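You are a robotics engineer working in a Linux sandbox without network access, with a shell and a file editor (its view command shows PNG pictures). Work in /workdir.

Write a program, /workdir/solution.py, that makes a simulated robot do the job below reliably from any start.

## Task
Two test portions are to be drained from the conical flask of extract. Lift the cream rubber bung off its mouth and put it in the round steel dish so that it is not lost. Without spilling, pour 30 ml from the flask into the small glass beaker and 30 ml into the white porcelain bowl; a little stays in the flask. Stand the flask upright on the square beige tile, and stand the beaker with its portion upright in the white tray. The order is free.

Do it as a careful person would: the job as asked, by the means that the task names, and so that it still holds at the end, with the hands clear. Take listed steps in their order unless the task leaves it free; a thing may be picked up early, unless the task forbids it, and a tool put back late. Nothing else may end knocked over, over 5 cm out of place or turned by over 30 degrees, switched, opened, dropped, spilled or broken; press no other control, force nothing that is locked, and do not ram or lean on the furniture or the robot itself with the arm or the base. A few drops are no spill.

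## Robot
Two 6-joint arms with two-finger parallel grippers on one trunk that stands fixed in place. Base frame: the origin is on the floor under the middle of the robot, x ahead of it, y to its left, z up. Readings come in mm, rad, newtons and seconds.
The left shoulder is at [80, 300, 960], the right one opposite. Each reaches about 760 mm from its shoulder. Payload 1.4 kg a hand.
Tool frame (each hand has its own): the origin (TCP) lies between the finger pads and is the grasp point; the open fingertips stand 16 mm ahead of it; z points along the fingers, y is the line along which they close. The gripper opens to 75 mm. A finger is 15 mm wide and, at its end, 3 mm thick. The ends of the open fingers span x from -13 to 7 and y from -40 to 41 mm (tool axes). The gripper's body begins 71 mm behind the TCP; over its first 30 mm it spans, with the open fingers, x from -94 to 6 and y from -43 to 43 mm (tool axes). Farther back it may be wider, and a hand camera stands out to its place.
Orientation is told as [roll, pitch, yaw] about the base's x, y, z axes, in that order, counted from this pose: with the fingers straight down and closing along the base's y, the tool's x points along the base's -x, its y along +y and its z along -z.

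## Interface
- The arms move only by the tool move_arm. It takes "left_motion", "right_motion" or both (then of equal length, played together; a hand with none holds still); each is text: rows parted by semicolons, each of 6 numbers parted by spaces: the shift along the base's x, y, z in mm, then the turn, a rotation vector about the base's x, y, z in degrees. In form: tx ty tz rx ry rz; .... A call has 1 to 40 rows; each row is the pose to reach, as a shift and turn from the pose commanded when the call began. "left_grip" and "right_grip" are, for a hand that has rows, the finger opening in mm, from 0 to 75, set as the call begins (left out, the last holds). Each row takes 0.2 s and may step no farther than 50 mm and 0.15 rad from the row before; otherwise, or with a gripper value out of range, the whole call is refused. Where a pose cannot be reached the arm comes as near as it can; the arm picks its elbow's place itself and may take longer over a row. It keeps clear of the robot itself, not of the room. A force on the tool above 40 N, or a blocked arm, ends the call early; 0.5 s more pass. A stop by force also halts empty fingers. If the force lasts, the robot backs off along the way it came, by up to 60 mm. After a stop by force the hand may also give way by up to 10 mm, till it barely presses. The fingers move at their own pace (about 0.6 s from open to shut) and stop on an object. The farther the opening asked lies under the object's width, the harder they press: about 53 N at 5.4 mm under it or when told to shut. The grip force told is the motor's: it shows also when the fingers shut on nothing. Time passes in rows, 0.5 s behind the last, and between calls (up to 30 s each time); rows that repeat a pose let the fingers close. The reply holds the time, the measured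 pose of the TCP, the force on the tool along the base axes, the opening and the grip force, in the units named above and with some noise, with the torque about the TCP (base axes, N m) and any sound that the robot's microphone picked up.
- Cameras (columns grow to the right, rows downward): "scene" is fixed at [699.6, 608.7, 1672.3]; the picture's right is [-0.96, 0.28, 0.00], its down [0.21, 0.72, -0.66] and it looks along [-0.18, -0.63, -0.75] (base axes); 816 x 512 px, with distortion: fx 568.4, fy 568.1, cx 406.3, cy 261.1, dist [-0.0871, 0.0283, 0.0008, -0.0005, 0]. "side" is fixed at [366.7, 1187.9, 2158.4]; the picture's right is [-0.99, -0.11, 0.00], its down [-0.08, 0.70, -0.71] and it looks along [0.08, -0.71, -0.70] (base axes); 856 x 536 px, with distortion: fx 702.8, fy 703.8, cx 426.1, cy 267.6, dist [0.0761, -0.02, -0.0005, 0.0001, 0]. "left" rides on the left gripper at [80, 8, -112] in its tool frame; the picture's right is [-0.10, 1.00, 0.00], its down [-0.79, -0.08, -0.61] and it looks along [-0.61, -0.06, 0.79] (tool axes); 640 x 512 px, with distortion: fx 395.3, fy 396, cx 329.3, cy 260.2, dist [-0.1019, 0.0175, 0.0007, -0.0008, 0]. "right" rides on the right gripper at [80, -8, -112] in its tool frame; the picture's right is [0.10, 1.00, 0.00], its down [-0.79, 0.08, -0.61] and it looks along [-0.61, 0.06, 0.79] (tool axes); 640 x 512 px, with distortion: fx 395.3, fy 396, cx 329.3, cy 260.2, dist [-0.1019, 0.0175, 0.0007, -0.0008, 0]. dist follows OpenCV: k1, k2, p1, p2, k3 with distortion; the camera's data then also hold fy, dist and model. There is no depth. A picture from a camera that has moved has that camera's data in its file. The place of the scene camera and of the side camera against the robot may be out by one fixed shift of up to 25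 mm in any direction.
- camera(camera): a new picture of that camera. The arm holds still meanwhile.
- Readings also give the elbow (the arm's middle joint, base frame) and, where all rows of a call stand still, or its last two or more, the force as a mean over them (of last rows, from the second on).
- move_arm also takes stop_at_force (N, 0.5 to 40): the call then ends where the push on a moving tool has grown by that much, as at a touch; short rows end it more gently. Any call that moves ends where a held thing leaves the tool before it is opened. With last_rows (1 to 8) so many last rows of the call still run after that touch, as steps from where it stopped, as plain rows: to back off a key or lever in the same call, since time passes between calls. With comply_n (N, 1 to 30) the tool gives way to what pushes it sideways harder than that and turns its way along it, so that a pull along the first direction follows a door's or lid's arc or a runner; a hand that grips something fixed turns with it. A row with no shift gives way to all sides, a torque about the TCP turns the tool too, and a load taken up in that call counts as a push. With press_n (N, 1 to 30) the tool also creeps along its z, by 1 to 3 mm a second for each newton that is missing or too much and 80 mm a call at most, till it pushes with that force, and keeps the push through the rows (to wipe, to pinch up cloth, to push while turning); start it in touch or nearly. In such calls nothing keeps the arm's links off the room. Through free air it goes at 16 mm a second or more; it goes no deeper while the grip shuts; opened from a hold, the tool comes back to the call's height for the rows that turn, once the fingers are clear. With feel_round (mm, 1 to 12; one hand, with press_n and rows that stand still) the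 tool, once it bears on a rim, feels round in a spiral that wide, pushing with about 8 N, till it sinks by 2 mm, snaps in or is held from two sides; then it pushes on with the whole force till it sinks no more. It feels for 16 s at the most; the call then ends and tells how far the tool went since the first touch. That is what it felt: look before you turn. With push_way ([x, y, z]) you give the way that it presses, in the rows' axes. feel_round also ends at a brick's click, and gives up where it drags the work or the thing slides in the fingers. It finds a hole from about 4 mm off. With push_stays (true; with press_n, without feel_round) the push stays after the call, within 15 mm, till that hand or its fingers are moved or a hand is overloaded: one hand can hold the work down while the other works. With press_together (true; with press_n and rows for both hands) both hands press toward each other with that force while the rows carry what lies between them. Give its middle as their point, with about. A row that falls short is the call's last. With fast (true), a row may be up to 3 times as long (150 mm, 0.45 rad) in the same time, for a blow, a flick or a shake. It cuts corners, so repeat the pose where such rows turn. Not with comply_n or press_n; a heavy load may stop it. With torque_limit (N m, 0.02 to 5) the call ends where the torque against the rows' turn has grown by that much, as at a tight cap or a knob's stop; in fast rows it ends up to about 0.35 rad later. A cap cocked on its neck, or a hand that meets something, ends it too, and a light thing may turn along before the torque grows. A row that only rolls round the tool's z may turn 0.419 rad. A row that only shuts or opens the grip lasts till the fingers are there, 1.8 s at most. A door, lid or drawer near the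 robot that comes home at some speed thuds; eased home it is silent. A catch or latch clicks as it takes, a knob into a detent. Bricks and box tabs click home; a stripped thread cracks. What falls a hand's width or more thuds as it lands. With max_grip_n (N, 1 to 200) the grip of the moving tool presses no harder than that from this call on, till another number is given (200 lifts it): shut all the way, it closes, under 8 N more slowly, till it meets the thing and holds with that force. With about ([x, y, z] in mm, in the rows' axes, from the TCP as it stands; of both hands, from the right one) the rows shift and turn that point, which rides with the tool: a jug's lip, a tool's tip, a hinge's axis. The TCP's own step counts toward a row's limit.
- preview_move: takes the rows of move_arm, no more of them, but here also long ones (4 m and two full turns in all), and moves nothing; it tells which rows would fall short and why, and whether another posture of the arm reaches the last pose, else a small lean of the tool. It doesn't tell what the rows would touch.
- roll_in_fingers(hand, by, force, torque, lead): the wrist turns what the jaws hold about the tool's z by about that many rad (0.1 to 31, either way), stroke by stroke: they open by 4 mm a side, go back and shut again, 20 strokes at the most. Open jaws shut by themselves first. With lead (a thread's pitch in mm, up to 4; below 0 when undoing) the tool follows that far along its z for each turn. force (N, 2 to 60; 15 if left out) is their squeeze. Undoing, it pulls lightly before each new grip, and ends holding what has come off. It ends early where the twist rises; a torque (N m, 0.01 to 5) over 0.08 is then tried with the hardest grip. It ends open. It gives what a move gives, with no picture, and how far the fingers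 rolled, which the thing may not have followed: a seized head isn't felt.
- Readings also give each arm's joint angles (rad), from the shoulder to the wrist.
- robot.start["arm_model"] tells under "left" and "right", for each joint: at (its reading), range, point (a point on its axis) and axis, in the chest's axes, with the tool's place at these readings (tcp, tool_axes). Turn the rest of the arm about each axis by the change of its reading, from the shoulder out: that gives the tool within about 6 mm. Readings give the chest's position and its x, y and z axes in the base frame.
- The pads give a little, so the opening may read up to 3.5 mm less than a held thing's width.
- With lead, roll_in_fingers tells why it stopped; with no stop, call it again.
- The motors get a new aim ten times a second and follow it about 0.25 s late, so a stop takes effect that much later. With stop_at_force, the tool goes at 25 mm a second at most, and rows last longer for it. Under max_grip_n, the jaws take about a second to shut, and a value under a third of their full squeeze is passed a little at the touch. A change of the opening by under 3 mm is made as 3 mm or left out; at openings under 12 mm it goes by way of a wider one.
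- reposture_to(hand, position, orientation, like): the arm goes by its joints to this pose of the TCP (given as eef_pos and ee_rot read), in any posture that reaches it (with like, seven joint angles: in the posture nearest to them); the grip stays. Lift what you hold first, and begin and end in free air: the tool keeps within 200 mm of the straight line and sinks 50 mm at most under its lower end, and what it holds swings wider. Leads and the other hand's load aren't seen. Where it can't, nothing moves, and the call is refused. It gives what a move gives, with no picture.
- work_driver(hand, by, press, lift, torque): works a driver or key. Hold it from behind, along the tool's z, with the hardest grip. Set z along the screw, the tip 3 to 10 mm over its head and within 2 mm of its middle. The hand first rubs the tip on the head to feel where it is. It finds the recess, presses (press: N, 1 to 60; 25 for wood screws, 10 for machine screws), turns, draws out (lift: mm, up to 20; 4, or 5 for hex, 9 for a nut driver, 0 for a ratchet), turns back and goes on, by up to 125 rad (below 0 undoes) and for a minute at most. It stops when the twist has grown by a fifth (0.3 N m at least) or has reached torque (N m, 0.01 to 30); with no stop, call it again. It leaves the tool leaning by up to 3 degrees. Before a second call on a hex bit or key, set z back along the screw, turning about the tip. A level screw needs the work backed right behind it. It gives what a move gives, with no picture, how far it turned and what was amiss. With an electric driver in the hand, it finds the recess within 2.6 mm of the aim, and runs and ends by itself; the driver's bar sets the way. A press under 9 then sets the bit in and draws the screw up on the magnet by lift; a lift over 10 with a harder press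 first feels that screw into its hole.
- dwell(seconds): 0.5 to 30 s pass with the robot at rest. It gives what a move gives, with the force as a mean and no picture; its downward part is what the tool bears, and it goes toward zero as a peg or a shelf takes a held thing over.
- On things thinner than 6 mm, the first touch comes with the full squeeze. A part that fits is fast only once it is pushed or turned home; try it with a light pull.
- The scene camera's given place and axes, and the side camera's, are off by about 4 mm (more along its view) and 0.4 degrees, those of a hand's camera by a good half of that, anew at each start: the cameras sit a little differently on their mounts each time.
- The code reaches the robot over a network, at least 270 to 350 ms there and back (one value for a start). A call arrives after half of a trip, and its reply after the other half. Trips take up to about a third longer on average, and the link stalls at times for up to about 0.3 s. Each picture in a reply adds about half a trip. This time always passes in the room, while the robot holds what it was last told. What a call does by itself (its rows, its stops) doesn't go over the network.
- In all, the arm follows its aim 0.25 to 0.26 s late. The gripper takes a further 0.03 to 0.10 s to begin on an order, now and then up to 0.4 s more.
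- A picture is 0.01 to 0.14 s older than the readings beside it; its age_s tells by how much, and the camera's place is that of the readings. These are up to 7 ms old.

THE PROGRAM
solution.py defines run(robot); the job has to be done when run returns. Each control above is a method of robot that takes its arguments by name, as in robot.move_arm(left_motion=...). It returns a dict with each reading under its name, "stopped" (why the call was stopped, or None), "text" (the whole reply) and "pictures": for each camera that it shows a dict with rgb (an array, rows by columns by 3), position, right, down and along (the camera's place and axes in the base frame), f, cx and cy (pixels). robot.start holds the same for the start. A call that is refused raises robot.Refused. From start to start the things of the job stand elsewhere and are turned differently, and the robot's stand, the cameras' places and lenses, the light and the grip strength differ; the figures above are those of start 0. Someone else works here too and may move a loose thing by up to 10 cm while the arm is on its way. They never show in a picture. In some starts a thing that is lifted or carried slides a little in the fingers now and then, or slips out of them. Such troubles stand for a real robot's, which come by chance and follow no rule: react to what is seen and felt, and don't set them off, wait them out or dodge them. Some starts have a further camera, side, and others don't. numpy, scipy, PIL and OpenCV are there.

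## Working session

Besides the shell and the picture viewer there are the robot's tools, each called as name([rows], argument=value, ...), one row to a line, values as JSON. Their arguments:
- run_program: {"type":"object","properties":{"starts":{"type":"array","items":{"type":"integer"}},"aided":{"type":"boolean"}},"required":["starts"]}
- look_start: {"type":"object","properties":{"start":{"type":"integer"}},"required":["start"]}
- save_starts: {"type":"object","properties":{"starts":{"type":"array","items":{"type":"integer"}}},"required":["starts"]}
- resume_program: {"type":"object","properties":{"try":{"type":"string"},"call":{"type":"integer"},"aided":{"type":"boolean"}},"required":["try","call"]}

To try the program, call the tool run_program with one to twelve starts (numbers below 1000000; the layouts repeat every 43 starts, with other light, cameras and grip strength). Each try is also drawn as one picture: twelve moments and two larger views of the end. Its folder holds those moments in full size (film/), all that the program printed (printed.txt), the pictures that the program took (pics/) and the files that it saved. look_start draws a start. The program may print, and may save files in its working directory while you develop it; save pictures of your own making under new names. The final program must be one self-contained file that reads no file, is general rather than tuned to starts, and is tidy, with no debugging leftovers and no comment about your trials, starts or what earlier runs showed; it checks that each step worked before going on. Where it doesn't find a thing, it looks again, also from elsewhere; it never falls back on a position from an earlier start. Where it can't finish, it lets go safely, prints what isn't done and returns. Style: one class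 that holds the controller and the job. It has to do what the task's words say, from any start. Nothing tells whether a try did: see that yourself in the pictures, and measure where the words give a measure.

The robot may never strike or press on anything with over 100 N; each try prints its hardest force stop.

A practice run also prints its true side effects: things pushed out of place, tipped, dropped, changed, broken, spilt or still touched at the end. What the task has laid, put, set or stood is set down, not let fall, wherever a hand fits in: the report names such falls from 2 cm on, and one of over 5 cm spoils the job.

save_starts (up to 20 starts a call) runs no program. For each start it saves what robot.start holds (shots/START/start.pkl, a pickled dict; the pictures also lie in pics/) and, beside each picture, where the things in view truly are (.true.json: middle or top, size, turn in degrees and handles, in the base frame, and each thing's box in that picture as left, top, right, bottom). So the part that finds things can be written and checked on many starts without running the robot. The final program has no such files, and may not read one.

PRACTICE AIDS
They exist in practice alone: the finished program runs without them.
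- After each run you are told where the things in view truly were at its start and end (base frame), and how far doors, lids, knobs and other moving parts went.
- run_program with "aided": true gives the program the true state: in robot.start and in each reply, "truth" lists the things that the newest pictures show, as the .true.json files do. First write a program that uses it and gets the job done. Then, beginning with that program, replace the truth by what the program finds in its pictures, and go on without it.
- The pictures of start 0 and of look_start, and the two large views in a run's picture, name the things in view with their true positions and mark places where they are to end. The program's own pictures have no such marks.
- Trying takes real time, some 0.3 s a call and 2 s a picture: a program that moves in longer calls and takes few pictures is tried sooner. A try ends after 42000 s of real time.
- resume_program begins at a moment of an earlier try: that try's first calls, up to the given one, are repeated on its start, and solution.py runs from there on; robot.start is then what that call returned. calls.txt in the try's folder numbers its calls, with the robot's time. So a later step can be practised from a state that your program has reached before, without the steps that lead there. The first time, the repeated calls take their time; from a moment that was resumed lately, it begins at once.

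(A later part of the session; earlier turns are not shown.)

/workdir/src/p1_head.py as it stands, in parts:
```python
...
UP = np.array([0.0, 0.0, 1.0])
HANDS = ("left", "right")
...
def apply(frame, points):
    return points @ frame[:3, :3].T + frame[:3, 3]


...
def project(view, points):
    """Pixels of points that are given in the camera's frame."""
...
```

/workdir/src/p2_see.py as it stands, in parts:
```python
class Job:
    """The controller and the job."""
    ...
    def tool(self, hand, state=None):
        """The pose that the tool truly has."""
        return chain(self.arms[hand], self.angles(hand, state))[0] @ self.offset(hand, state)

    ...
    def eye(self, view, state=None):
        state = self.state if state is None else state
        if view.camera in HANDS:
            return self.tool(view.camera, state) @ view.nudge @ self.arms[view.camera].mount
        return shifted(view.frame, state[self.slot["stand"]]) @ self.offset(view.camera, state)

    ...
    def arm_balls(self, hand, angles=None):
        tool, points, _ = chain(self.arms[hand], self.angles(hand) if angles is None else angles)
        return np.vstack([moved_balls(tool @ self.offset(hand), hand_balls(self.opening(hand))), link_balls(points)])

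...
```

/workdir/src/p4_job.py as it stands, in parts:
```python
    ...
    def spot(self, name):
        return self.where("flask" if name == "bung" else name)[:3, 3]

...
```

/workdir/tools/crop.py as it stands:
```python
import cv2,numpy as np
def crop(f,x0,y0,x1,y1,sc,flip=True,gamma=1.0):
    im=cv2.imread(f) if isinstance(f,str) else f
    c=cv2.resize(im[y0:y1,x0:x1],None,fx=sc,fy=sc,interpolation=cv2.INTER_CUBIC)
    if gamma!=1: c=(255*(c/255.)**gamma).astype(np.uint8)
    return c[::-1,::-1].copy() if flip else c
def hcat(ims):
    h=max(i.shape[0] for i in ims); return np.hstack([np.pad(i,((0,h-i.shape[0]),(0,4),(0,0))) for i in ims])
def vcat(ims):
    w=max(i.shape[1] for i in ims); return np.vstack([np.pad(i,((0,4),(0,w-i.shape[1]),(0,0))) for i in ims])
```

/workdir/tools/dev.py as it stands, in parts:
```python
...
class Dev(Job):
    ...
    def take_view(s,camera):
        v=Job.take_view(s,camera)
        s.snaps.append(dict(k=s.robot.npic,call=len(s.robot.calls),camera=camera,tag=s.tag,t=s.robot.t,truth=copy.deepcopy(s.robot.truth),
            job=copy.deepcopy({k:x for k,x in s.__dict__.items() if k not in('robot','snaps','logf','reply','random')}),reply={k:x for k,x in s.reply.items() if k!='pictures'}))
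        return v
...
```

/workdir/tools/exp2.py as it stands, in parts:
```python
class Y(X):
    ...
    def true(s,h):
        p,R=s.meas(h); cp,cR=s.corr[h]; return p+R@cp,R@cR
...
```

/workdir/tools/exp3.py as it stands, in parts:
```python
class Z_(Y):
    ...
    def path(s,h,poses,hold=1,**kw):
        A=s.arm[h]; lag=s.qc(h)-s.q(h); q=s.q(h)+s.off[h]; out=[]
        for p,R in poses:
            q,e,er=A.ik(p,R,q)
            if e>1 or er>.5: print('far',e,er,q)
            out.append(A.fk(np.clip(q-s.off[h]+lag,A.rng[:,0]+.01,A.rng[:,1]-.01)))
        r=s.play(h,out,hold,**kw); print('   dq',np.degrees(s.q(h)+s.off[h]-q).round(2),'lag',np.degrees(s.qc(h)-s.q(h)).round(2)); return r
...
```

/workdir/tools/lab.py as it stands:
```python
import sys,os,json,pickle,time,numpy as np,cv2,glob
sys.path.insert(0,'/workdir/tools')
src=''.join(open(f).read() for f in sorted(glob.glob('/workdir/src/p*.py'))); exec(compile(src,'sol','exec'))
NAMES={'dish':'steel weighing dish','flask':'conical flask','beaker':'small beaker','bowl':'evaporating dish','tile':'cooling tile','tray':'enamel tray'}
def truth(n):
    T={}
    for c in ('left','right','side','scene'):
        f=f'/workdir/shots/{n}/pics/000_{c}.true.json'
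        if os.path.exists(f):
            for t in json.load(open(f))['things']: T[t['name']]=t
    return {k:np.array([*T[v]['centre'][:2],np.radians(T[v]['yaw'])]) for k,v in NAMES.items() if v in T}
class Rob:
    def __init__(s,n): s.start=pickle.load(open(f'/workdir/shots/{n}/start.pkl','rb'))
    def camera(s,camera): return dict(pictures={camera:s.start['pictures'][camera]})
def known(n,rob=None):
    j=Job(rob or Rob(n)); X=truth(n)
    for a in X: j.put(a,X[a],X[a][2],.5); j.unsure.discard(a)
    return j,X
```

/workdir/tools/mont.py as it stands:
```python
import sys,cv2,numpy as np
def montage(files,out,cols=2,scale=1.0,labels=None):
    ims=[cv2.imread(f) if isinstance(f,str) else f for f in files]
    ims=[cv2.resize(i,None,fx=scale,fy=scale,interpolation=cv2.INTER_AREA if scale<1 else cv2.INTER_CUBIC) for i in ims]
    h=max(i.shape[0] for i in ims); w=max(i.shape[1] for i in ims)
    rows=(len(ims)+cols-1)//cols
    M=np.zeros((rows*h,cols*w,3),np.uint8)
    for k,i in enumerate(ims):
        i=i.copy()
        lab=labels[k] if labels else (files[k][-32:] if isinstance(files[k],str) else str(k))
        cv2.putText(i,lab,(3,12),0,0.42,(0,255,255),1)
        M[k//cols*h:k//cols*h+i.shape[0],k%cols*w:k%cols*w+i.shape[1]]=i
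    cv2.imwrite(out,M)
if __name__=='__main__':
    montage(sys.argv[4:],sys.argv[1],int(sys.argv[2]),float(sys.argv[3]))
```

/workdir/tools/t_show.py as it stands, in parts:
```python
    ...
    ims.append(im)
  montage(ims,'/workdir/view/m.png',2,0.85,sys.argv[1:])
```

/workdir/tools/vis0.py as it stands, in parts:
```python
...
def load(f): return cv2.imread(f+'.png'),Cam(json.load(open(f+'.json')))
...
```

```bash
cd /workdir; python - <<'E'
import pickle
for n in (0,18,20,34,24):
    R=pickle.load(open(f'runs/010_start{n}/rec.pkl','rb')); name,k,r,t=R['calls'][-1]
    print(n,[r[x] for x in r if 'reach' in x],r['right_joint angles'],r['right_eef_pos'],r['left_eef_pos'],r['left_elbow'],len(k['right_motion'].split(';')))
print(r['text'][:1200])
E
cut -c1-200 runs/010_start15/log.txt | sed -n '48,200p' | sed 's/try\[[^ ]* tie\[[^ ]* //; s/dih\[[^ ]* //' | cut -c1-170
```

```text
0 ['row 17 (row 17: the arm would meet the other arm; short by 8.0 mm and 0.07 rad)'] [0.702, 0.747, 0.0, 1.082, 0.361, 1.951, -0.515] [577.9, 30.3, 990.5] [412.2, 135.8, 1009.8] [97.1, 281.9, 1223.1] 25
18 ['row 16 (row 16: the arm would meet the other arm; short by 5.0 mm and 0.052 rad)'] [0.719, 0.471, 0.0, 1.573, 0.202, 1.969, -0.476] [514.9, -11.7, 969.1] [370.8, 108.9, 1003.5] [79.3, 288.0, 1224.0] 25
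20 ['row 15 (row 15: the arm would meet the other arm; short by 5.0 mm and 0.052 rad)'] [0.658, 0.723, 0.0, 1.168, 0.154, 1.944, -0.651] [606.8, 14.7, 1006.8] [431.4, 125.5, 1009.7] [128.1, 268.0, 1218.0] 25
34 ['row 18 (row 18: the arm would meet the other arm; short by 9.0 mm and 0.087 rad)'] [0.855, 0.67, 0.0, 1.211, 0.321, 2.019, -0.602] [515.7, 80.6, 993.9] [343.0, 180.4, 1004.3] [31.9, 312.0, 1218.9] 25
24 ['row 3 (row 3: the arm would meet the other arm; short by 5.0 mm and 0.035 rad)'] [0.695, 0.946, 0.0, 0.922, 0.351, 1.948, -1.093] [617.7, 38.3, 955.4] [419.8, 135.5, 1014.5] [99.2, 283.0, 1223.0] 16
t: 260.3
left_eef_pos: [419.8, 135.5, 1014.5]
left_ee_rot: [-0.066, -0.605, -0.299]
left_contact_force: [-4.1, 2.0, -1.9]
left_moment: [0.03, -0.01, 0.0]
left_grip_width: 75.0
left_finger_force: 0.0
left_joint angles: [0.419, 0.086, 0.0, 1.67, 0.777, 1.573, 0.098]
left_elbow: [99.2, 283.0, 1223.0]
right_eef_pos: [617.7, 38.3, 955.4]
right_ee_rot: [-0.967, -0.171, 1.689]
right_contact_force: [-1.0, -0.8, -0.4]
right_moment: [0.16, 0.08, 0.01]
right_grip_width: 35.7
right_finger_force: 17.9
right_joint angles: [0.695, 0.946, 0.0, 0.922, 0.351, 1.948, -1.093]
right_elbow: [240.0, -150.0, 1115.0]
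right hand out of reach, approached as far as the arm can: row 3 (row 3: the arm would meet the other arm; short by 5.0 mm and 0.035 rad)
right joints allow a turn about the tool's z of: [0.0, -0.873]
chest position: [0.1, 0.1, 960.1]
chest axes: [[1.0, 0.0, 0.0], [0.0, 1.0, 0.0], [0.0, 0.0, 1.0]]
 236  122.3 #77 p45    travel right -> True [553, 1, 962] dip 49 w 74.9 err [-0.2, -0.1, 0.0] 0.4
 241  122.3 #80 p48    look ('right',)  bol[-1,1,1] ber[-1,0,2] flk[-2,2,2] | try 0.76 tie 0.78 bol 0.92 ber 0.57 dih 0.45 flk 0.72
 247  127.6 #81 p48    travel right -> True [633, 37, 924] dip 19 w 74.9 err [1.5, 1.1, 3.0] 0.7
 251  127.6 #84 p51    look ('right',)  bol[-2,1,1] ber[-1,0,2] flk[-2,2,2] | try 0.72 tie 0.81 bol 0.89 ber 0.76 dih 0.46 flk 0.52
 256  132.6 #85 p51    straight right -> True [670, 57, 904] dip 18 w 74.9 err [-1.2, 1.6, -1.9] 0.4
 260  132.6 #88 p54    look ('right',)  bol[-2,1,1] ber[-1,0,2] flk[-2,2,2] | try 0.69 tie 0.81 bol 0.90 ber 0.76 dih 0.48 flk 0.61
 264  137.0 #89 p54    straight right -> True [685, 67, 898] dip 18 w 74.9 err [-0.2, 0.8, -1.3] 0.3
 268  137.0 #92 p57    look ('right',)  bol[-2,1,1] ber[-2,0,2] flk[-2,1,2] | try 0.71 tie 0.85 bol 0.91 ber 0.77 dih 0.50 flk 0.57
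 271  140.5 #93 p57    settle right -> 0.9 [685, 67, 896] dip 18 w 74.9 err [-0.3, 0.7, 0.5] 0.2
 271  140.5 #93 p57   reach_for right flask -> True [685, 67, 896] dip 18 w 74.9
 275  143.0 #94 p57   grip right -> 37.0 [684, 68, 894] dip 18 w 37.0
 286  147.8 #96 p57   straight right -> True [677, 64, 927] dip 19 w 37.0 err [0.7, 0.7, 9.4] 0.7
 291  147.8 #99 p60   look ('right',)  bol[-2,1,1] ber[-1,0,2] flk[-3,1,2] tilt 1.0/1 | flk 0.64 try 0.72 tie 0.84 bol 0.92 ber 0.77 dih 0.52
 291  147.8 #99 p60  pick right flask -> True [676, 64, 926] dip 19 w 37.0
 291  147.8 #99 p60  plan bowl namespace(heading=np.float64(-0.3368135299144339), side=-0.9599310885968813, height=22)
 303  155.0 #100 p60  travel right -> True [460, 21, 981] dip 18 w 37.0 err [-0.1, 0.1, 0.1] 0.5
 304  155.0 #100 p60  travel left -> False [326, 286, 1026] dip 52 w 75.0 err [96.1, -238.2, -65.6] 23.4
 304  155.0 #100 p60  travel left -> False [326, 286, 1026] dip 52 w 75.0 err [61.4, -215.2, -44.8] 20.1
 313  159.1 #101 p60  travel left -> True [337, 106, 1006] dip 60 w 75.0 err [-0.2, -1.4, 3.0] 0.7
 320  159.1 #105 p64  look ('left', 'right')  bol[-2,1,1] ber[-2,1,3] flk[-4,1,2] tilt 0.5/0 | flk 0.65 try 0.71 tie 0.79 bol 0.60 ber 0.77 dih 0.57
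 334  167.4 #106 p64  tip right bowl -> True [441, 27, 906] dip 39 w 37.0
 341  167.4 #110 p68  look ('left', 'right')  bol[-2,1,1] ber[-2,0,2] flk[3,-2,6] tilt 68.7/67 | flk 0.44 try 0.68 tie 0.80 bol 0.76 ber 0.62 dih 0.55
 350  173.3 #111 p68  tip right bowl -> True [444, 26, 872] dip 36 w 37.0
 357  173.3 #115 p72  look ('left', 'right')  bol[-3,1,1] ber[-3,1,2] flk[0,1,4] tilt 80.9/79 | flk 0.39 try 0.72 tie 0.85 bol 0.49 ber 0.82 dih 0.52
 401  180.9 #118 p72  settle right -> 1.6 [445, 27, 871] dip 36 w 36.9 err [-1.5, 0.4, 0.5] 0.4
 427  182.2 #121 p74  pour bowl 85.0  bol[-3,1,1] ber[-3,1,2] flk[1,0,3] tilt 84.9/83 [-0.5 -0.2 -0.7]
 454  184.4 #124 p76  pour bowl 86.0  bol[-3,1,1] ber[-3,1,2] flk[1,0,4] tilt 86.2/85 [-0.3 -0.1 -0.5]
 478  186.6 #127 p78  pour bowl 87.0  bol[-3,1,1] ber[-3,1,2] flk[1,0,3] tilt 86.7/85 [-1.2 -0.4 -0.2]
 499  188.8 #130 p80  pour bowl 88.0  bol[-3,1,1] ber[-3,1,2] flk[1,-1,4] tilt 88.3/87 [ 0.   0.6 -2. ]
 526  191.1 #133 p82  pour bowl 89.0  bol[-3,1,1] ber[-3,1,2] flk[1,-1,4] tilt 88.9/87 [-0.1  0.6 -0.2]
 554  193.3 #136 p84  pour bowl 90.0  bol[-3,1,1] ber[-3,1,2] flk[1,0,3] tilt 90.2/89 [-1.1 -0.2 -0.3]
 584  195.6 #139 p86  pour bowl 91.0  bol[-3,1,1] ber[-3,1,2] flk[0,0,2] tilt 91.3/90 [ 1.1 -0.4  2.2]
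 643  201.1 #142 p88  tip right bowl -> True [442, 28, 897] dip 38 w 36.9
 699  207.8 #145 p90  tip right bowl -> True [460, 23, 983] dip 17 w 36.9
 708  207.8 #149 p94  look ('left', 'right')  bol[-4,2,1] ber[-4,1,2] flk[-5,2,2] tilt 0.4/1 | flk 0.64 try 0.75 tie 0.78 bol 0.60 ber 0.78 dih 0.59
 715  213.8 #150 p94  travel left -> True [328, 285, 1025] dip 52 w 75.0 err [1.7, -0.4, -0.3] 0.3
 715  213.8 #150 p94  plan beaker namespace(heading=np.float64(-0.569951779054938), side=-0.9599310885968813, height=22)
 722  217.8 #151 p94  travel right -> True [510, 148, 1024] dip 17 w 36.9 err [0.5, -0.2, -3.4] 0.3
 723  217.8 #151 p94  travel left -> False [328, 285, 1025] dip 52 w 75.0 err [87.7, -119.7, -95.6] 1.1
 724  217.8 #151 p94  travel left -> False [328, 285, 1025] dip 52 w 75.0 err [50.9, -106.9, -80.0] 2.8
 724  217.8 #151 p94  travel left -> False [328, 285, 1025] dip 52 w 75.0 err [32.8, -100.6, -15.3] 7.3
 733  217.8 #155 p98  look ('left', 'right')  bol[-4,1,1] ber[-4,1,2] flk[-2,2,2] tilt 0.1/1 | flk 0.71 try 0.77 tie 0.90 bol 0.55 ber 0.78 dih 0.48
 746  227.3 #156 p98  tip right beaker -> True [495, 158, 945] dip 38 w 36.9
 753  227.3 #160 p102  look ('left', 'right')  bol[-4,1,0] ber[-4,1,1] flk[-5,1,2] tilt 67.1/67 | flk 0.65 try 0.71 tie 0.91 bol 0.94 ber 0.63 dih 0.45
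 777  234.2 #161 p102  tip right beaker -> True [500, 156, 899] dip 34 w 36.9
 802  234.2 #165 p106  look ('left', 'right')  bol[-5,1,0] ber[-4,1,1] flk[-6,2,3] tilt 86.1/86 | flk 0.40 try 0.72 tie 0.89 bol 0.93 ber 0.56 dih 0.45
 827  238.4 #166 p106  settle right -> 0.4 [501, 155, 899] dip 34 w 36.9 err [0.2, 0.3, 0.1] 0.2
 849  239.7 #169 p108  pour beaker 90.5  bol[-5,1,0] ber[-4,1,1] flk[-6,1,2] tilt 90.6/90 [-1.3  0.4  1.1]
 880  241.9 #172 p110  pour beaker 91.5  bol[-5,1,0] ber[-4,1,1] flk[-6,2,1] tilt 91.9/92 [0.3 0.1 0.3]
 912  244.1 #175 p112  pour beaker 92.5  bol[-5,1,0] ber[-4,1,1] flk[-7,2,3] tilt 92.3/92 [-0.2 -0.9 -3.3]
 949  246.6 #178 p114  pour beaker 93.5  bol[-5,1,0] ber[-4,1,1] flk[-6,1,2] tilt 93.3/93 [-1.4 -0.  -3. ]
 982  248.8 #181 p116  pour beaker 94.5  bol[-5,1,0] ber[-4,1,1] flk[-5,2,3] tilt 94.7/94 [ 0.4 -1.3 -1.5]
1015  251.0 #184 p118  pour beaker 95.5  bol[-5,1,0] ber[-4,1,1] flk[-5,2,1] tilt 95.9/96 [-0.4  1.2  0.1]
1051  253.2 #187 p120  pour beaker 96.5  bol[-5,1,0] ber[-4,1,1] flk[-5,2,2] tilt 96.8/97 [-0.2 -1.  -0.6]
1093  255.7 #190 p122  pour beaker 97.5  bol[-5,1,0] ber[-4,1,1] flk[-6,1,2] tilt 97.8/97 [ 0.5 -0.8 -3.3]
1129  257.9 #193 p124  pour beaker 98.5  bol[-5,1,0] ber[-4,1,1] flk[-6,2,3] tilt 98.8/98 [ 0.1 -0.7 -3. ]
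1175  263.9 #196 p126  tip right beaker -> True [498, 158, 937] dip 38 w 36.9
1194  270.7 #199 p128  tip right beaker -> True [514, 149, 1025] dip 17 w 36.9
1204  270.7 #203 p132  look ('left', 'right')  bol[-4,1,0] ber[-4,1,1] flk[-5,2,2] tilt 0.9/1 | flk 0.64 try 0.79 tie 0.90 bol 0.68 ber 0.52 dih 0.47
1209  275.6 #204 p132  travel left -> True [329, 285, 1023] dip 52 w 75.0 err [0.6, -0.3, 0.4] 0.5
1222  282.1 #205 p132   travel right -> True [657, -131, 956] dip 17 w 36.9 err [-1.5, -1.1, -6.2] 1.1
1230  282.1 #209 p136   look ('left', 'right')  bol[-5,0,0] ber[-5,-1,1] flk[-5,3,1] tilt 1.7/1 | flk 0.58 try 0.82 tie 0.65 bol 0.93 ber 0.52 dih 0.42
1238  288.4 #210 p136   straight right -> True [663, -137, 921] dip 17 w 36.9 err [-1.6, 1.2, -4.3] 1.1
1243  288.4 #213 p139   look ('right',)  bol[-5,0,0] ber[-5,-1,1] flk[-5,2,1] tilt 1.3/1 | flk 0.60 try 0.86 tie 0.61 bol 0.87 ber 0.41 dih 0.44
1254  295.3 #216 p139   settle right -> 1.9 [663, -134, 913] dip 18 w 36.9 err [-1.3, -1.0, -0.9] 0.6
1261  298.6 #217 p139   straight right -> True [662, -136, 908] dip 18 w 36.9 err [-0.7, 0.6, -3.8] 0.6
1264  300.6 #218 p139   grip right -> 74.9 [662, -134, 908] dip 18 w 74.9
1268  304.2 #219 p139   straight right -> True [603, -121, 931] dip 19 w 74.9 err [1.3, 1.1, 7.4] 0.8
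1268  304.2 #219 p139  stand right flask tile -> True [603, -121, 931] dip 19 w 74.9
1274  308.1 #220 p139  travel right -> True [570, -151, 936] dip 57 w 74.9 err [0.3, -0.1, -0.3] 0.3
1279  308.1 #223 p142  look ('right',)  bol[-5,0,0] ber[-5,-1,1] flk[-5,3,0] | try 0.85 tie 0.70 bol 0.87 ber 0.38 dih 0.55 flk 0.43
1284  313.8 #224 p142  travel right -> True [409, -36, 907] dip 57 w 74.9 err [-0.3, -0.5, 1.9] 0.3
1289  313.8 #227 p145  look ('right',)  bol[-6,0,0] ber[-5,-1,1] flk[-6,2,1] | try 0.78 tie 0.87 bol 0.92 ber 0.36 dih 0.60 flk 0.30
1295  320.1 #228 p145  travel right -> True [330, -285, 1025] dip 52 w 74.9 err [0.0, -0.3, -1.5] 0.2
1295  320.1 #228 p145  travel left -> False [328, 284, 1023] dip 52 w 75.0 err [138.8, -269.1, -104.0] 30.2
1300  320.1 #231 p148  look ('left',)  bol[-6,0,0] ber[-5,-1,2] flk[-6,2,1] | try 0.80 tie 0.88 bol 0.95 ber 0.53 dih 0.49 flk 0.31
1306  326.6 #232 p148  travel left -> True [428, 41, 898] dip 54 w 75.0 err [-0.1, -0.1, 1.7] 0.4
1311  326.6 #235 p151  look ('left',)  bol[-6,0,0] ber[-5,-1,1] flk[-6,2,1] | try 0.81 tie 0.86 bol 0.63 ber 0.54 dih 0.43 flk 0.23
1316  331.6 #236 p151  travel left -> True [448, 153, 882] dip 41 w 75.0 err [0.1, -0.9, 0.0] 0.4
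1320  331.6 #239 p154  look ('left',)  bol[-6,0,0] ber[-5,-1,1] flk[-6,3,0] | try 0.78 tie 0.79 bol 0.95 ber 0.41 dih 0.51 flk 0.27
1325  336.9 #240 p154  travel left -> True [492, 137, 915] dip 69 w 75.0 err [0.3, -0.7, -0.1] 0.4
1331  336.9 #243 p157  look ('left',)  bol[-5,-1,0] ber[-5,-1,1] flk[-6,2,0] | try 0.79 tie 0.86 bol 0.91 ber 0.49 dih 0.46 flk 0.34
1333  340.5 #244 p157   grip left -> 75.0 [492, 138, 911] dip 69 w 75.0
1337  342.9 #245 p157    travel left -> True [441, 154, 930] dip 57 w 75.0 err [1.5, 0.1, 1.8] 0.3
1342  342.9 #248 p160    look ('left',)  bol[-5,-1,0] ber[-5,-1,1] flk[-6,2,0] | try 0.77 tie 0.88 bol 0.95 ber 0.54 dih 0.51 flk 0.31
1347  348.2 #249 p160    travel left -> True [490, 148, 886] dip 43 w 75.0 err [1.8, -1.3, 2.7] 0.8
1352  348.2 #252 p163    look ('left',)  bol[-5,-1,0] ber[-5,-1,1] flk[-6,2,0] | try 0.76 tie 0.81 bol 0.92 ber 0.46 dih 0.52 flk 0.30
1357  353.6 #253 p163    straight left -> True [521, 136, 849] dip 42 w 75.0 err [-0.1, 0.4, -0.2] 0.4
1362  353.6 #256 p166    look ('left',)  bol[-5,-1,0] ber[-5,-1,1] flk[-6,2,0] | try 0.78 tie 0.76 bol 0.86 ber 0.44 dih 0.52 flk 0.28
1366  358.2 #257 p166    straight left -> True [537, 130, 836] dip 41 w 75.0 err [-1.4, 1.1, -1.1] 0.5
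1371  358.2 #260 p169    look ('left',)  bol[-5,-1,-1] ber[-4,-1,1] flk[-6,2,0] | try 0.78 tie 0.72 bol 0.88 ber 0.21 dih 0.54 flk 0.27
1371  358.2 #260 p169    settle left -> 1.5 [537, 131, 836] dip 42 w 75.0 err [-1.0, 0.6, -0.8] 0.5
1371  358.2 #260 p169   reach_for left beaker -> True [537, 131, 836] dip 42 w 75.0
1378  363.2 #261 p169   grip left -> 52.8 [538, 131, 837] dip 41 w 52.8
1389  368.3 #263 p169   straight left -> True [531, 133, 879] dip 42 w 52.8 err [1.6, -0.5, 3.6] 0.7
1396  368.3 #266 p172   look ('left',)  bol[-5,-1,-1] ber[-5,-1,1] tilt 0.8/1 flk[-6,2,0] | ber 0.38 try 0.83 tie 0.82 bol 0.91 dih 0.53 flk 0.31
1396  368.3 #266 p172  pick left beaker -> True [531, 135, 878] dip 42 w 52.8
1406  375.3 #267 p172   travel left -> True [642, 268, 886] dip 41 w 52.8 err [0.6, 0.1, -0.2] 0.4
1414  375.3 #271 p176   look ('left', 'right')  bol[-6,-1,-1] ber[-5,-7,-3] tilt 0.7/0 flk[-6,2,0] | ber 0.03 try 0.71 tie 0.85 bol 0.92 dih 0.53 flk 0.36
1421  381.1 #272 p176   straight left -> True [646, 269, 846] dip 42 w 52.8 err [2.7, -1.4, 2.8] 0.8
1427  381.1 #275 p179   look ('left',)  bol[-6,-1,-1] ber[-8,-8,-2] tilt 3.6/0 flk[-6,2,0] | ber 0.17 try 0.71 tie 0.80 bol 0.87 dih 0.52 flk 0.29
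1432  384.8 #276 p179   settle left -> 0.6 [652, 268, 844] dip 45 w 52.8 err [0.1, -0.5, 0.3] 0.2
1439  387.9 #277 p179   straight left -> True [653, 267, 838] dip 45 w 52.8 err [-1.6, 0.7, -1.8] 0.6
1441  389.5 #278 p179   grip left -> 74.9 [653, 267, 837] dip 45 w 74.9
1446  393.1 #279 p179   straight left -> True [607, 269, 888] dip 46 w 74.9 err [2.2, 0.1, 5.3] 0.7
1446  393.1 #279 p179  stand left beaker tray -> True [607, 269, 888] dip 46 w 74.9
1450  395.6 #280 p179  travel left -> True [552, 264, 929] dip 57 w 74.9 err [-0.6, -1.2, 0.8] 0.2
1455  395.6 #283 p182  look ('left',)  bol[-6,-1,-1] ber[-7,-9,-1] flk[-6,2,0] | try 0.80 tie 0.81 bol 0.87 ber -0.07 dih 0.45 flk 0.31
1462  401.6 #284 p182  travel left -> True [329, 285, 1024] dip 52 w 74.9 err [0.7, -0.3, -0.7] 0.2
1462  401.6 #284 p182  end
```

```bash
cd /workdir; cat > tools/rec.py <<'E'
from lab import *
from mont import montage
from crop import *
class Run:
    def __init__(s,name):
        s.dir='/workdir/runs/'+name; R=pickle.load(open(s.dir+'/rec.pkl','rb')); s.snaps=R['snaps']; s.calls=R['calls']
        s.files=sorted(glob.glob(s.dir+'/pics/*.png'),key=lambda f:int(os.path.basename(f).split('_')[0]))
        s.files=[f for f in s.files if not os.path.basename(f).startswith('000_')]
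    def find(s,tag,cam=None): return [i for i,x in enumerate(s.snaps) if x['tag'].startswith(tag) and cam in (None,x['camera'])]
    def file(s,i): return s.files[s.snaps[i]['k']-1]
    def job(s,i):
        import copy
        x=s.snaps[i]; j=Job.__new__(Job); j.__dict__.update(copy.deepcopy(x['job'])); j.reply=x['reply']; j.random=np.random.default_rng(0); s.at=i; j.robot=s; return j
    def camera(s,camera):
        i=s.at
        while s.snaps[i]['camera']!=camera: i+=1
        d=dict(s.calls[s.snaps[i]['call']-1][2]['pictures'][camera]); d['rgb']=cv2.imread(s.file(i))[...,::-1]; s.at=i; return dict(pictures={camera:d})
    def view(s,i):
        j=s.job(i); return j,j.take_view(s.snaps[i]['camera'])
E
cd tools; python - <<'E'
from rec import *
r=Run('010_start15'); print(len(r.files),len(r.snaps),r.files[:2])
I=r.find('pour bowl','right')[::2]+r.find('end bowl','right')+r.find('back bowl','right')
montage([r.file(i) for i in I],'/workdir/view/m.png',3,0.66,[r.snaps[i]['tag'] for i in I])
I=r.find('pour beaker','right')[::2]+r.find('back beaker','right')
montage([r.file(i) for i in I],'/workdir/view/m2.png',3,0.66,[r.snaps[i]['tag'] for i in I])
E
```

```text
182 182 ['/workdir/runs/010_start15/pics/004_scene.png', '/workdir/runs/010_start15/pics/005_side.png']
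```

View /workdir/view/m.png

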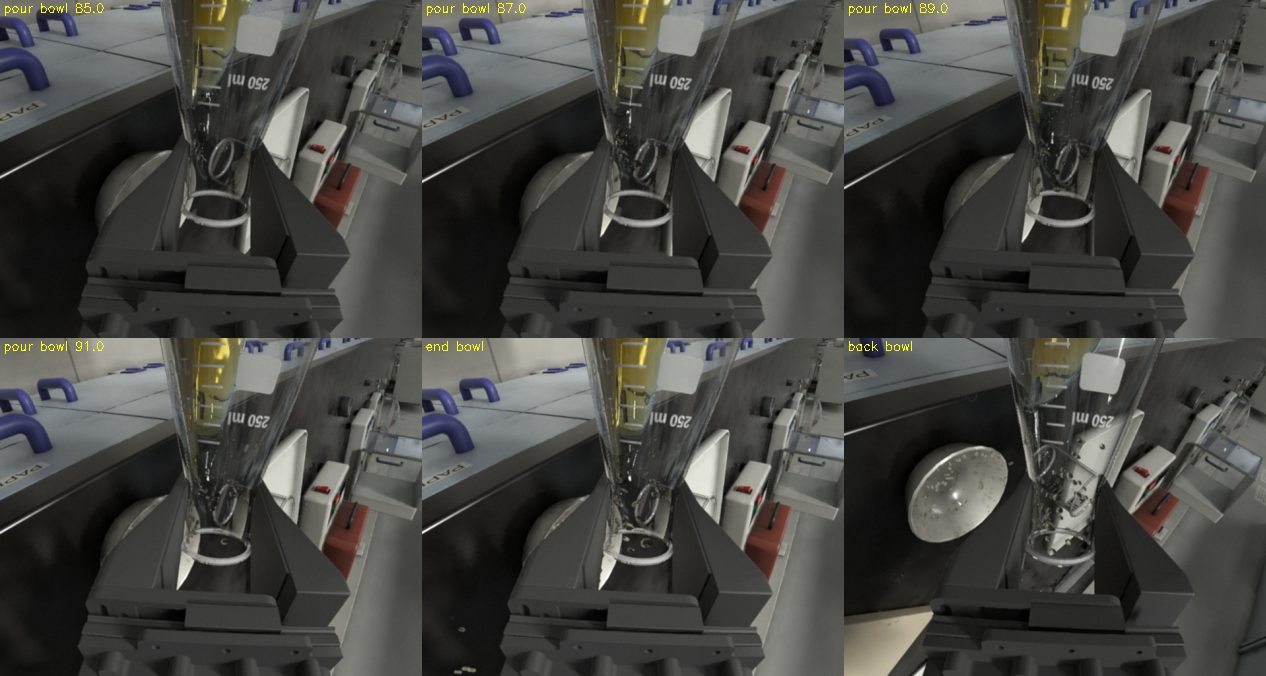

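View /workdir/view/m2.png

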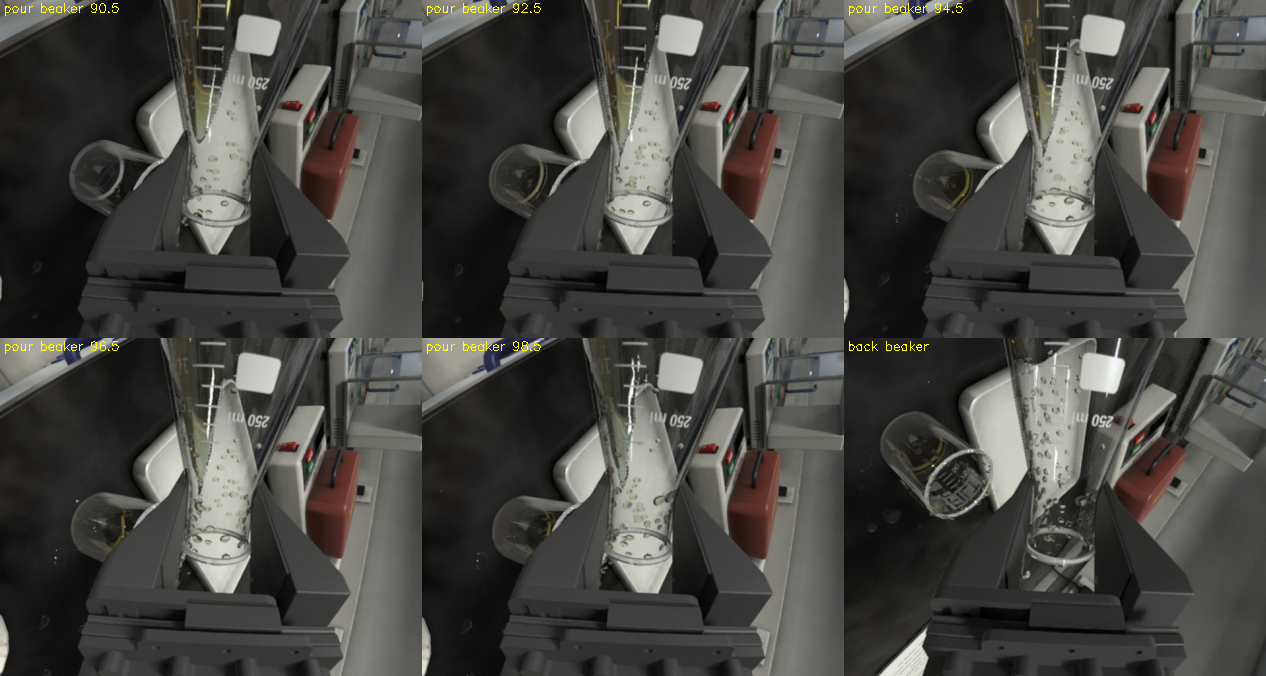

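```bash
cd /workdir/tools; python - <<'E'
from rec import *
r=Run('010_start15')
def around(i,pt,size,sc):
    j,v=r.view(i); u=project(v,apply(np.linalg.inv(j.eye(v)),pt(j))); x,y=int(u[0]),int(u[1]); im=np.pad(v.rgb[...,::-1],((size,size),(size,size),(0,0)))
    c=crop(im,x,y,x+2*size,y+2*size,sc,flip=v.camera in HANDS,gamma=.8); cv2.putText(c,r.snaps[i]['tag']+' '+v.camera,(3,12),0,.45,(0,255,255),1); return c
I=r.find('pour bowl','left')[-3:]+r.find('end bowl','left')
A=hcat([around(i,lambda j:j.spot('bowl')+UP*45,80,2) for i in I])
I=r.find('pour beaker','left')[1::2]
B=hcat([around(i,lambda j:j.spot('beaker')+UP*60,80,2) for i in I])
I=r.find('rest','left')
C=hcat([around(i,lambda j:j.spot(v)+UP*20,106,1.5) for i,v in zip(I,('bowl','bowl','beaker','beaker'))])
cv2.imwrite('/workdir/view/m.png',vcat([A,B,C]))
E
```

```text
(no output)
```

View /workdir/view/m.png

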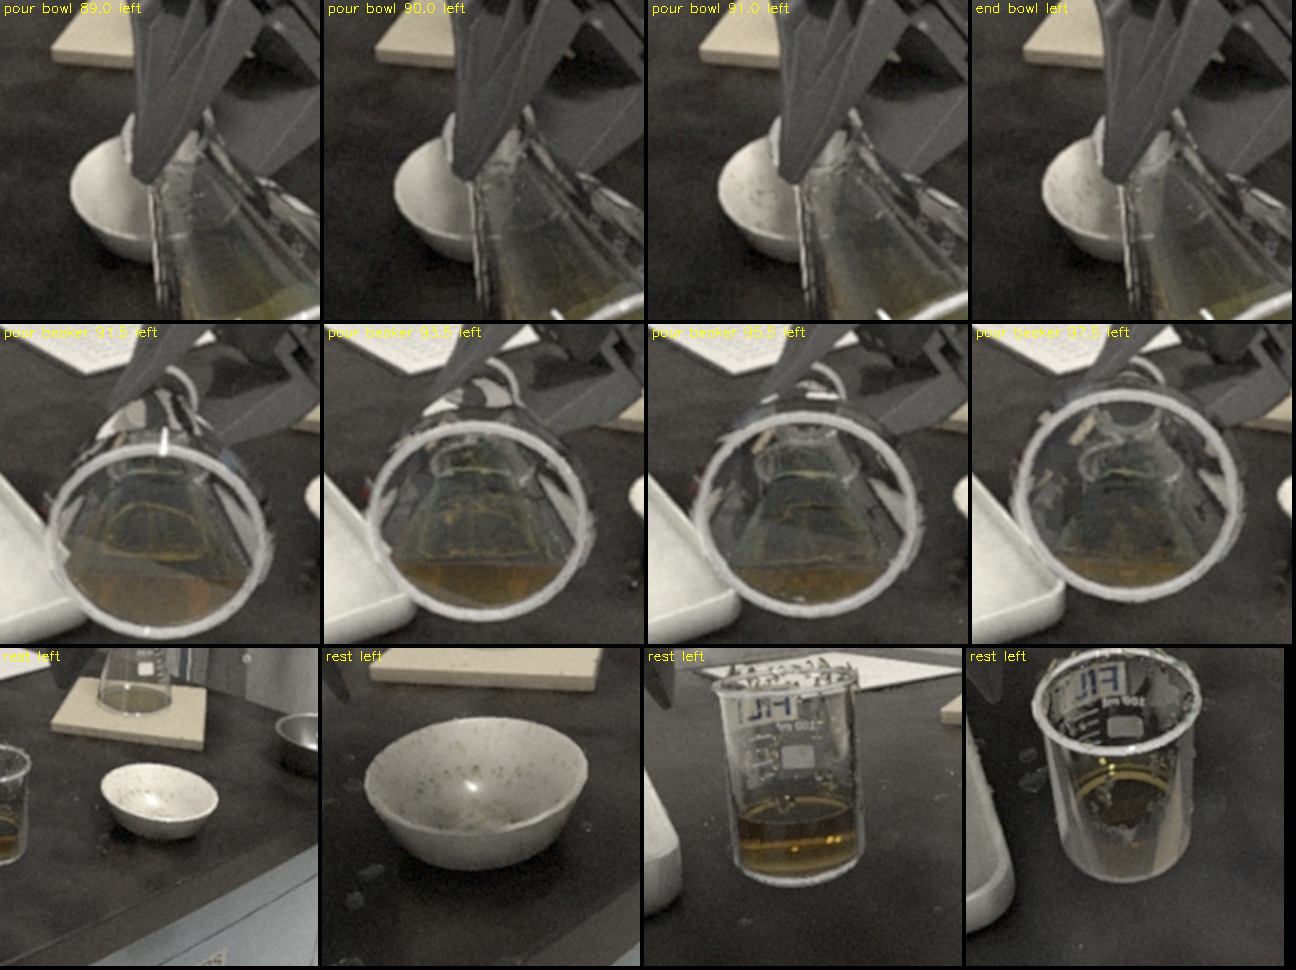

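```bash
cd /workdir/tools; python - <<'E'
from rec import *
r=Run('010_start15')
I=r.find('pour bowl','right'); A=hcat([crop(r.file(i),255,120,395,385,1.8,False,.7) for i in (I[0],I[2],I[4],I[5],I[6])])
I=r.find('pour beaker','right'); B=hcat([crop(r.file(i),255,120,395,385,1.8,False) for i in (I[0],I[1],I[2],I[5],I[8])])
cv2.imwrite('/workdir/view/m.png',vcat([A,B]))
E
```

```text
(no output)
```

View /workdir/view/m.png

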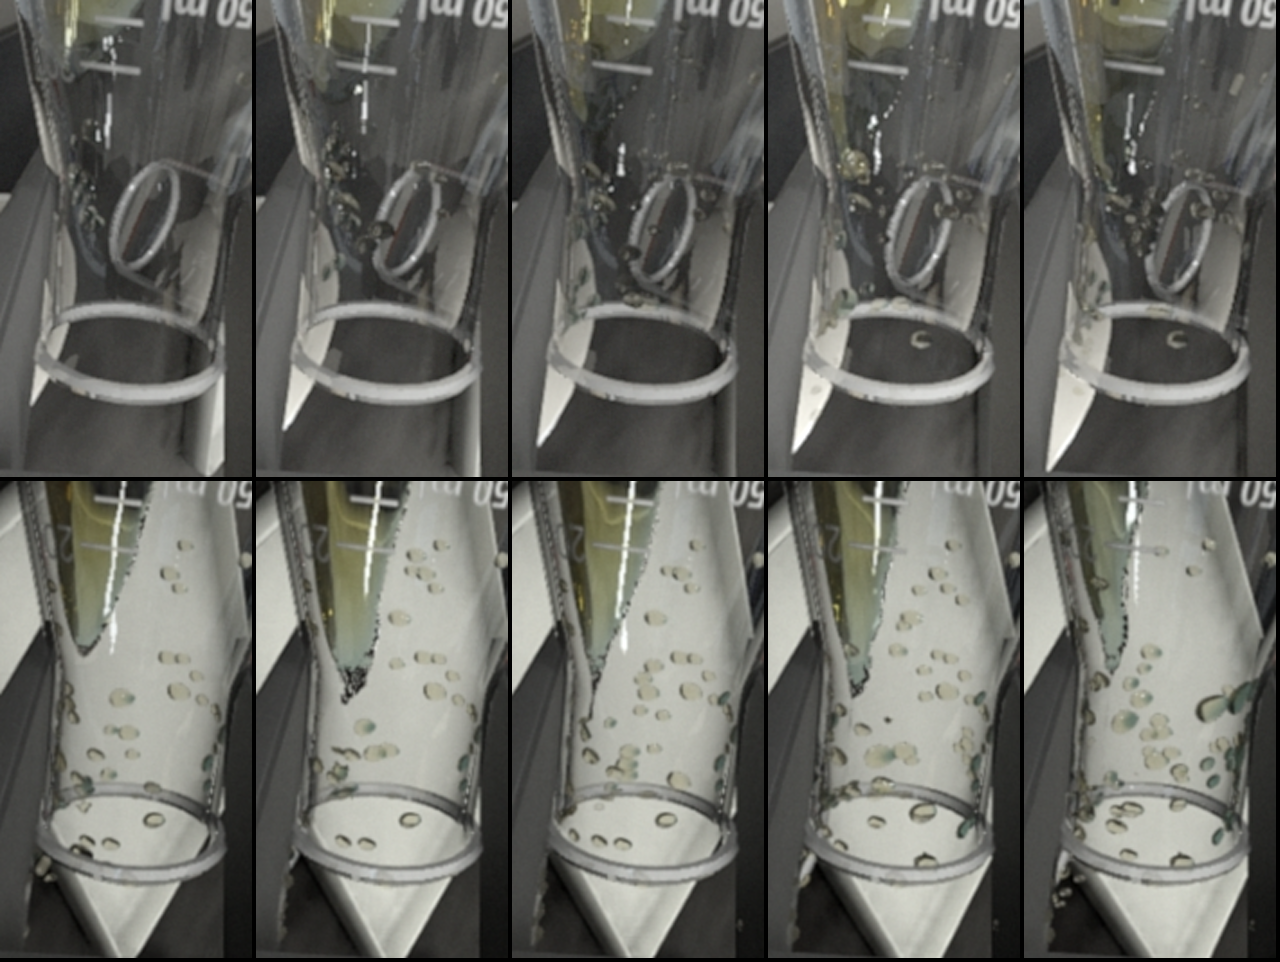

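```bash
cd /workdir/tools; python - <<'E'
from rec import *
for n in (0,18,20,34,24):
    r=Run('010_start%d'%n); j=r.job(len(r.snaps)-1); j.reply=r.calls[-1][2]
    A,B=j.arm_balls('right'),j.arm_balls('left')
    D=np.linalg.norm(A[:,None,:3]-B[:,:3],axis=2)-A[:,3:]-B[:,3]; a,b=np.unravel_index(D.argmin(),D.shape)
    TR,TL=j.tool('right'),j.tool('left')
    def seg(T,p,q): return apply(T,np.linspace(p,q,20))
    out=[]
    for p,q in (([0,0,0],[0,0,-240]),([-43,0,0],[-43,0,-240]),([-43,0,-70],[-43,0,-240])):
        out.append(np.linalg.norm(seg(TR,p,q)[:,None]-seg(TL,p,q),axis=2).min().round())
    print(n,D.min().round(),a,b,apply(np.linalg.inv(TR),A[a,:3]).round(),apply(np.linalg.inv(TL),B[b,:3]).round(),out,apply(np.linalg.inv(TR),TL[:3,3]).round())
E
```

```text
0 12.0 66 40 [ -78.  -24. -166.] [-80. -36. -84.] [np.float64(155.0), np.float64(103.0), np.float64(110.0)] [ -70.  139. -127.]
18 24.0 66 40 [ -77.  -19. -170.] [-80. -36. -84.] [np.float64(163.0), np.float64(108.0), np.float64(127.0)] [ -92.  135. -127.]
20 23.0 66 40 [ -75.  -26. -165.] [-80. -36. -84.] [np.float64(162.0), np.float64(111.0), np.float64(122.0)] [ -73.  145. -132.]
34 15.0 66 40 [ -73.  -27. -169.] [-80. -36. -84.] [np.float64(160.0), np.float64(103.0), np.float64(115.0)] [ -90.  133. -127.]
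24 15.0 63 32 [ -32.  -28. -205.] [-65. -62. -62.] [np.float64(144.0), np.float64(76.0), np.float64(98.0)] [-128.   65. -174.]
```

```bash
cd /workdir; python tools/mont.py view/m.png 2 0.78 runs/010_start15/pics/005_side.png shots/20/pics/000_scene.png runs/010_start15/film/08*.png runs/010_start15/film/06*.png; python - <<'E'
import json,glob,collections
S=collections.defaultdict(list)
for n in range(40):
    T={}
    for f in glob.glob(f'/workdir/shots/{n}/pics/*.true.json'):
        for t in json.load(open(f))['things']: T[t['name']]=t
    for k,t in T.items(): S[k].append(t.get('centre',t.get('top')))
import numpy as np
for k,v in S.items(): v=np.array(v); print(k,len(v),v.min(0),v.max(0))
E
```

```text
rubber bung 40 [607. -81. 939.] [806. 137. 939.]
steel weighing dish 40 [ 475. -328.  805.] [566. -14. 805.]
conical flask 40 [608. -82. 857.] [805. 136. 857.]
small beaker 40 [482. -32. 824.] [693. 289. 824.]
evaporating dish 40 [ 480. -146.  805.] [639. 179. 805.]
cooling tile 40 [ 626. -309.  794.] [792. -41. 794.]
enamel tray 40 [528. 135. 799.] [748. 390. 799.]
moisture analyser power switch 39 [676. 340. 833.] [726. 590. 833.]
moisture analyser stop key 40 [697. 345. 865.] [747. 595. 865.]
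moisture analyser start key 40 [720. 345. 865.] [770. 595. 865.]
weighing left drawer 40 [625. 277. 576.] [675. 527. 576.]
weighing right drawer 22 [ 625. -118.  576.] [625. 132. 576.]
field soil clod 9 [581. 650. 801.] [581. 700. 801.]
moisture tin 9 [580. 650. 802.] [580. 700. 802.]
```

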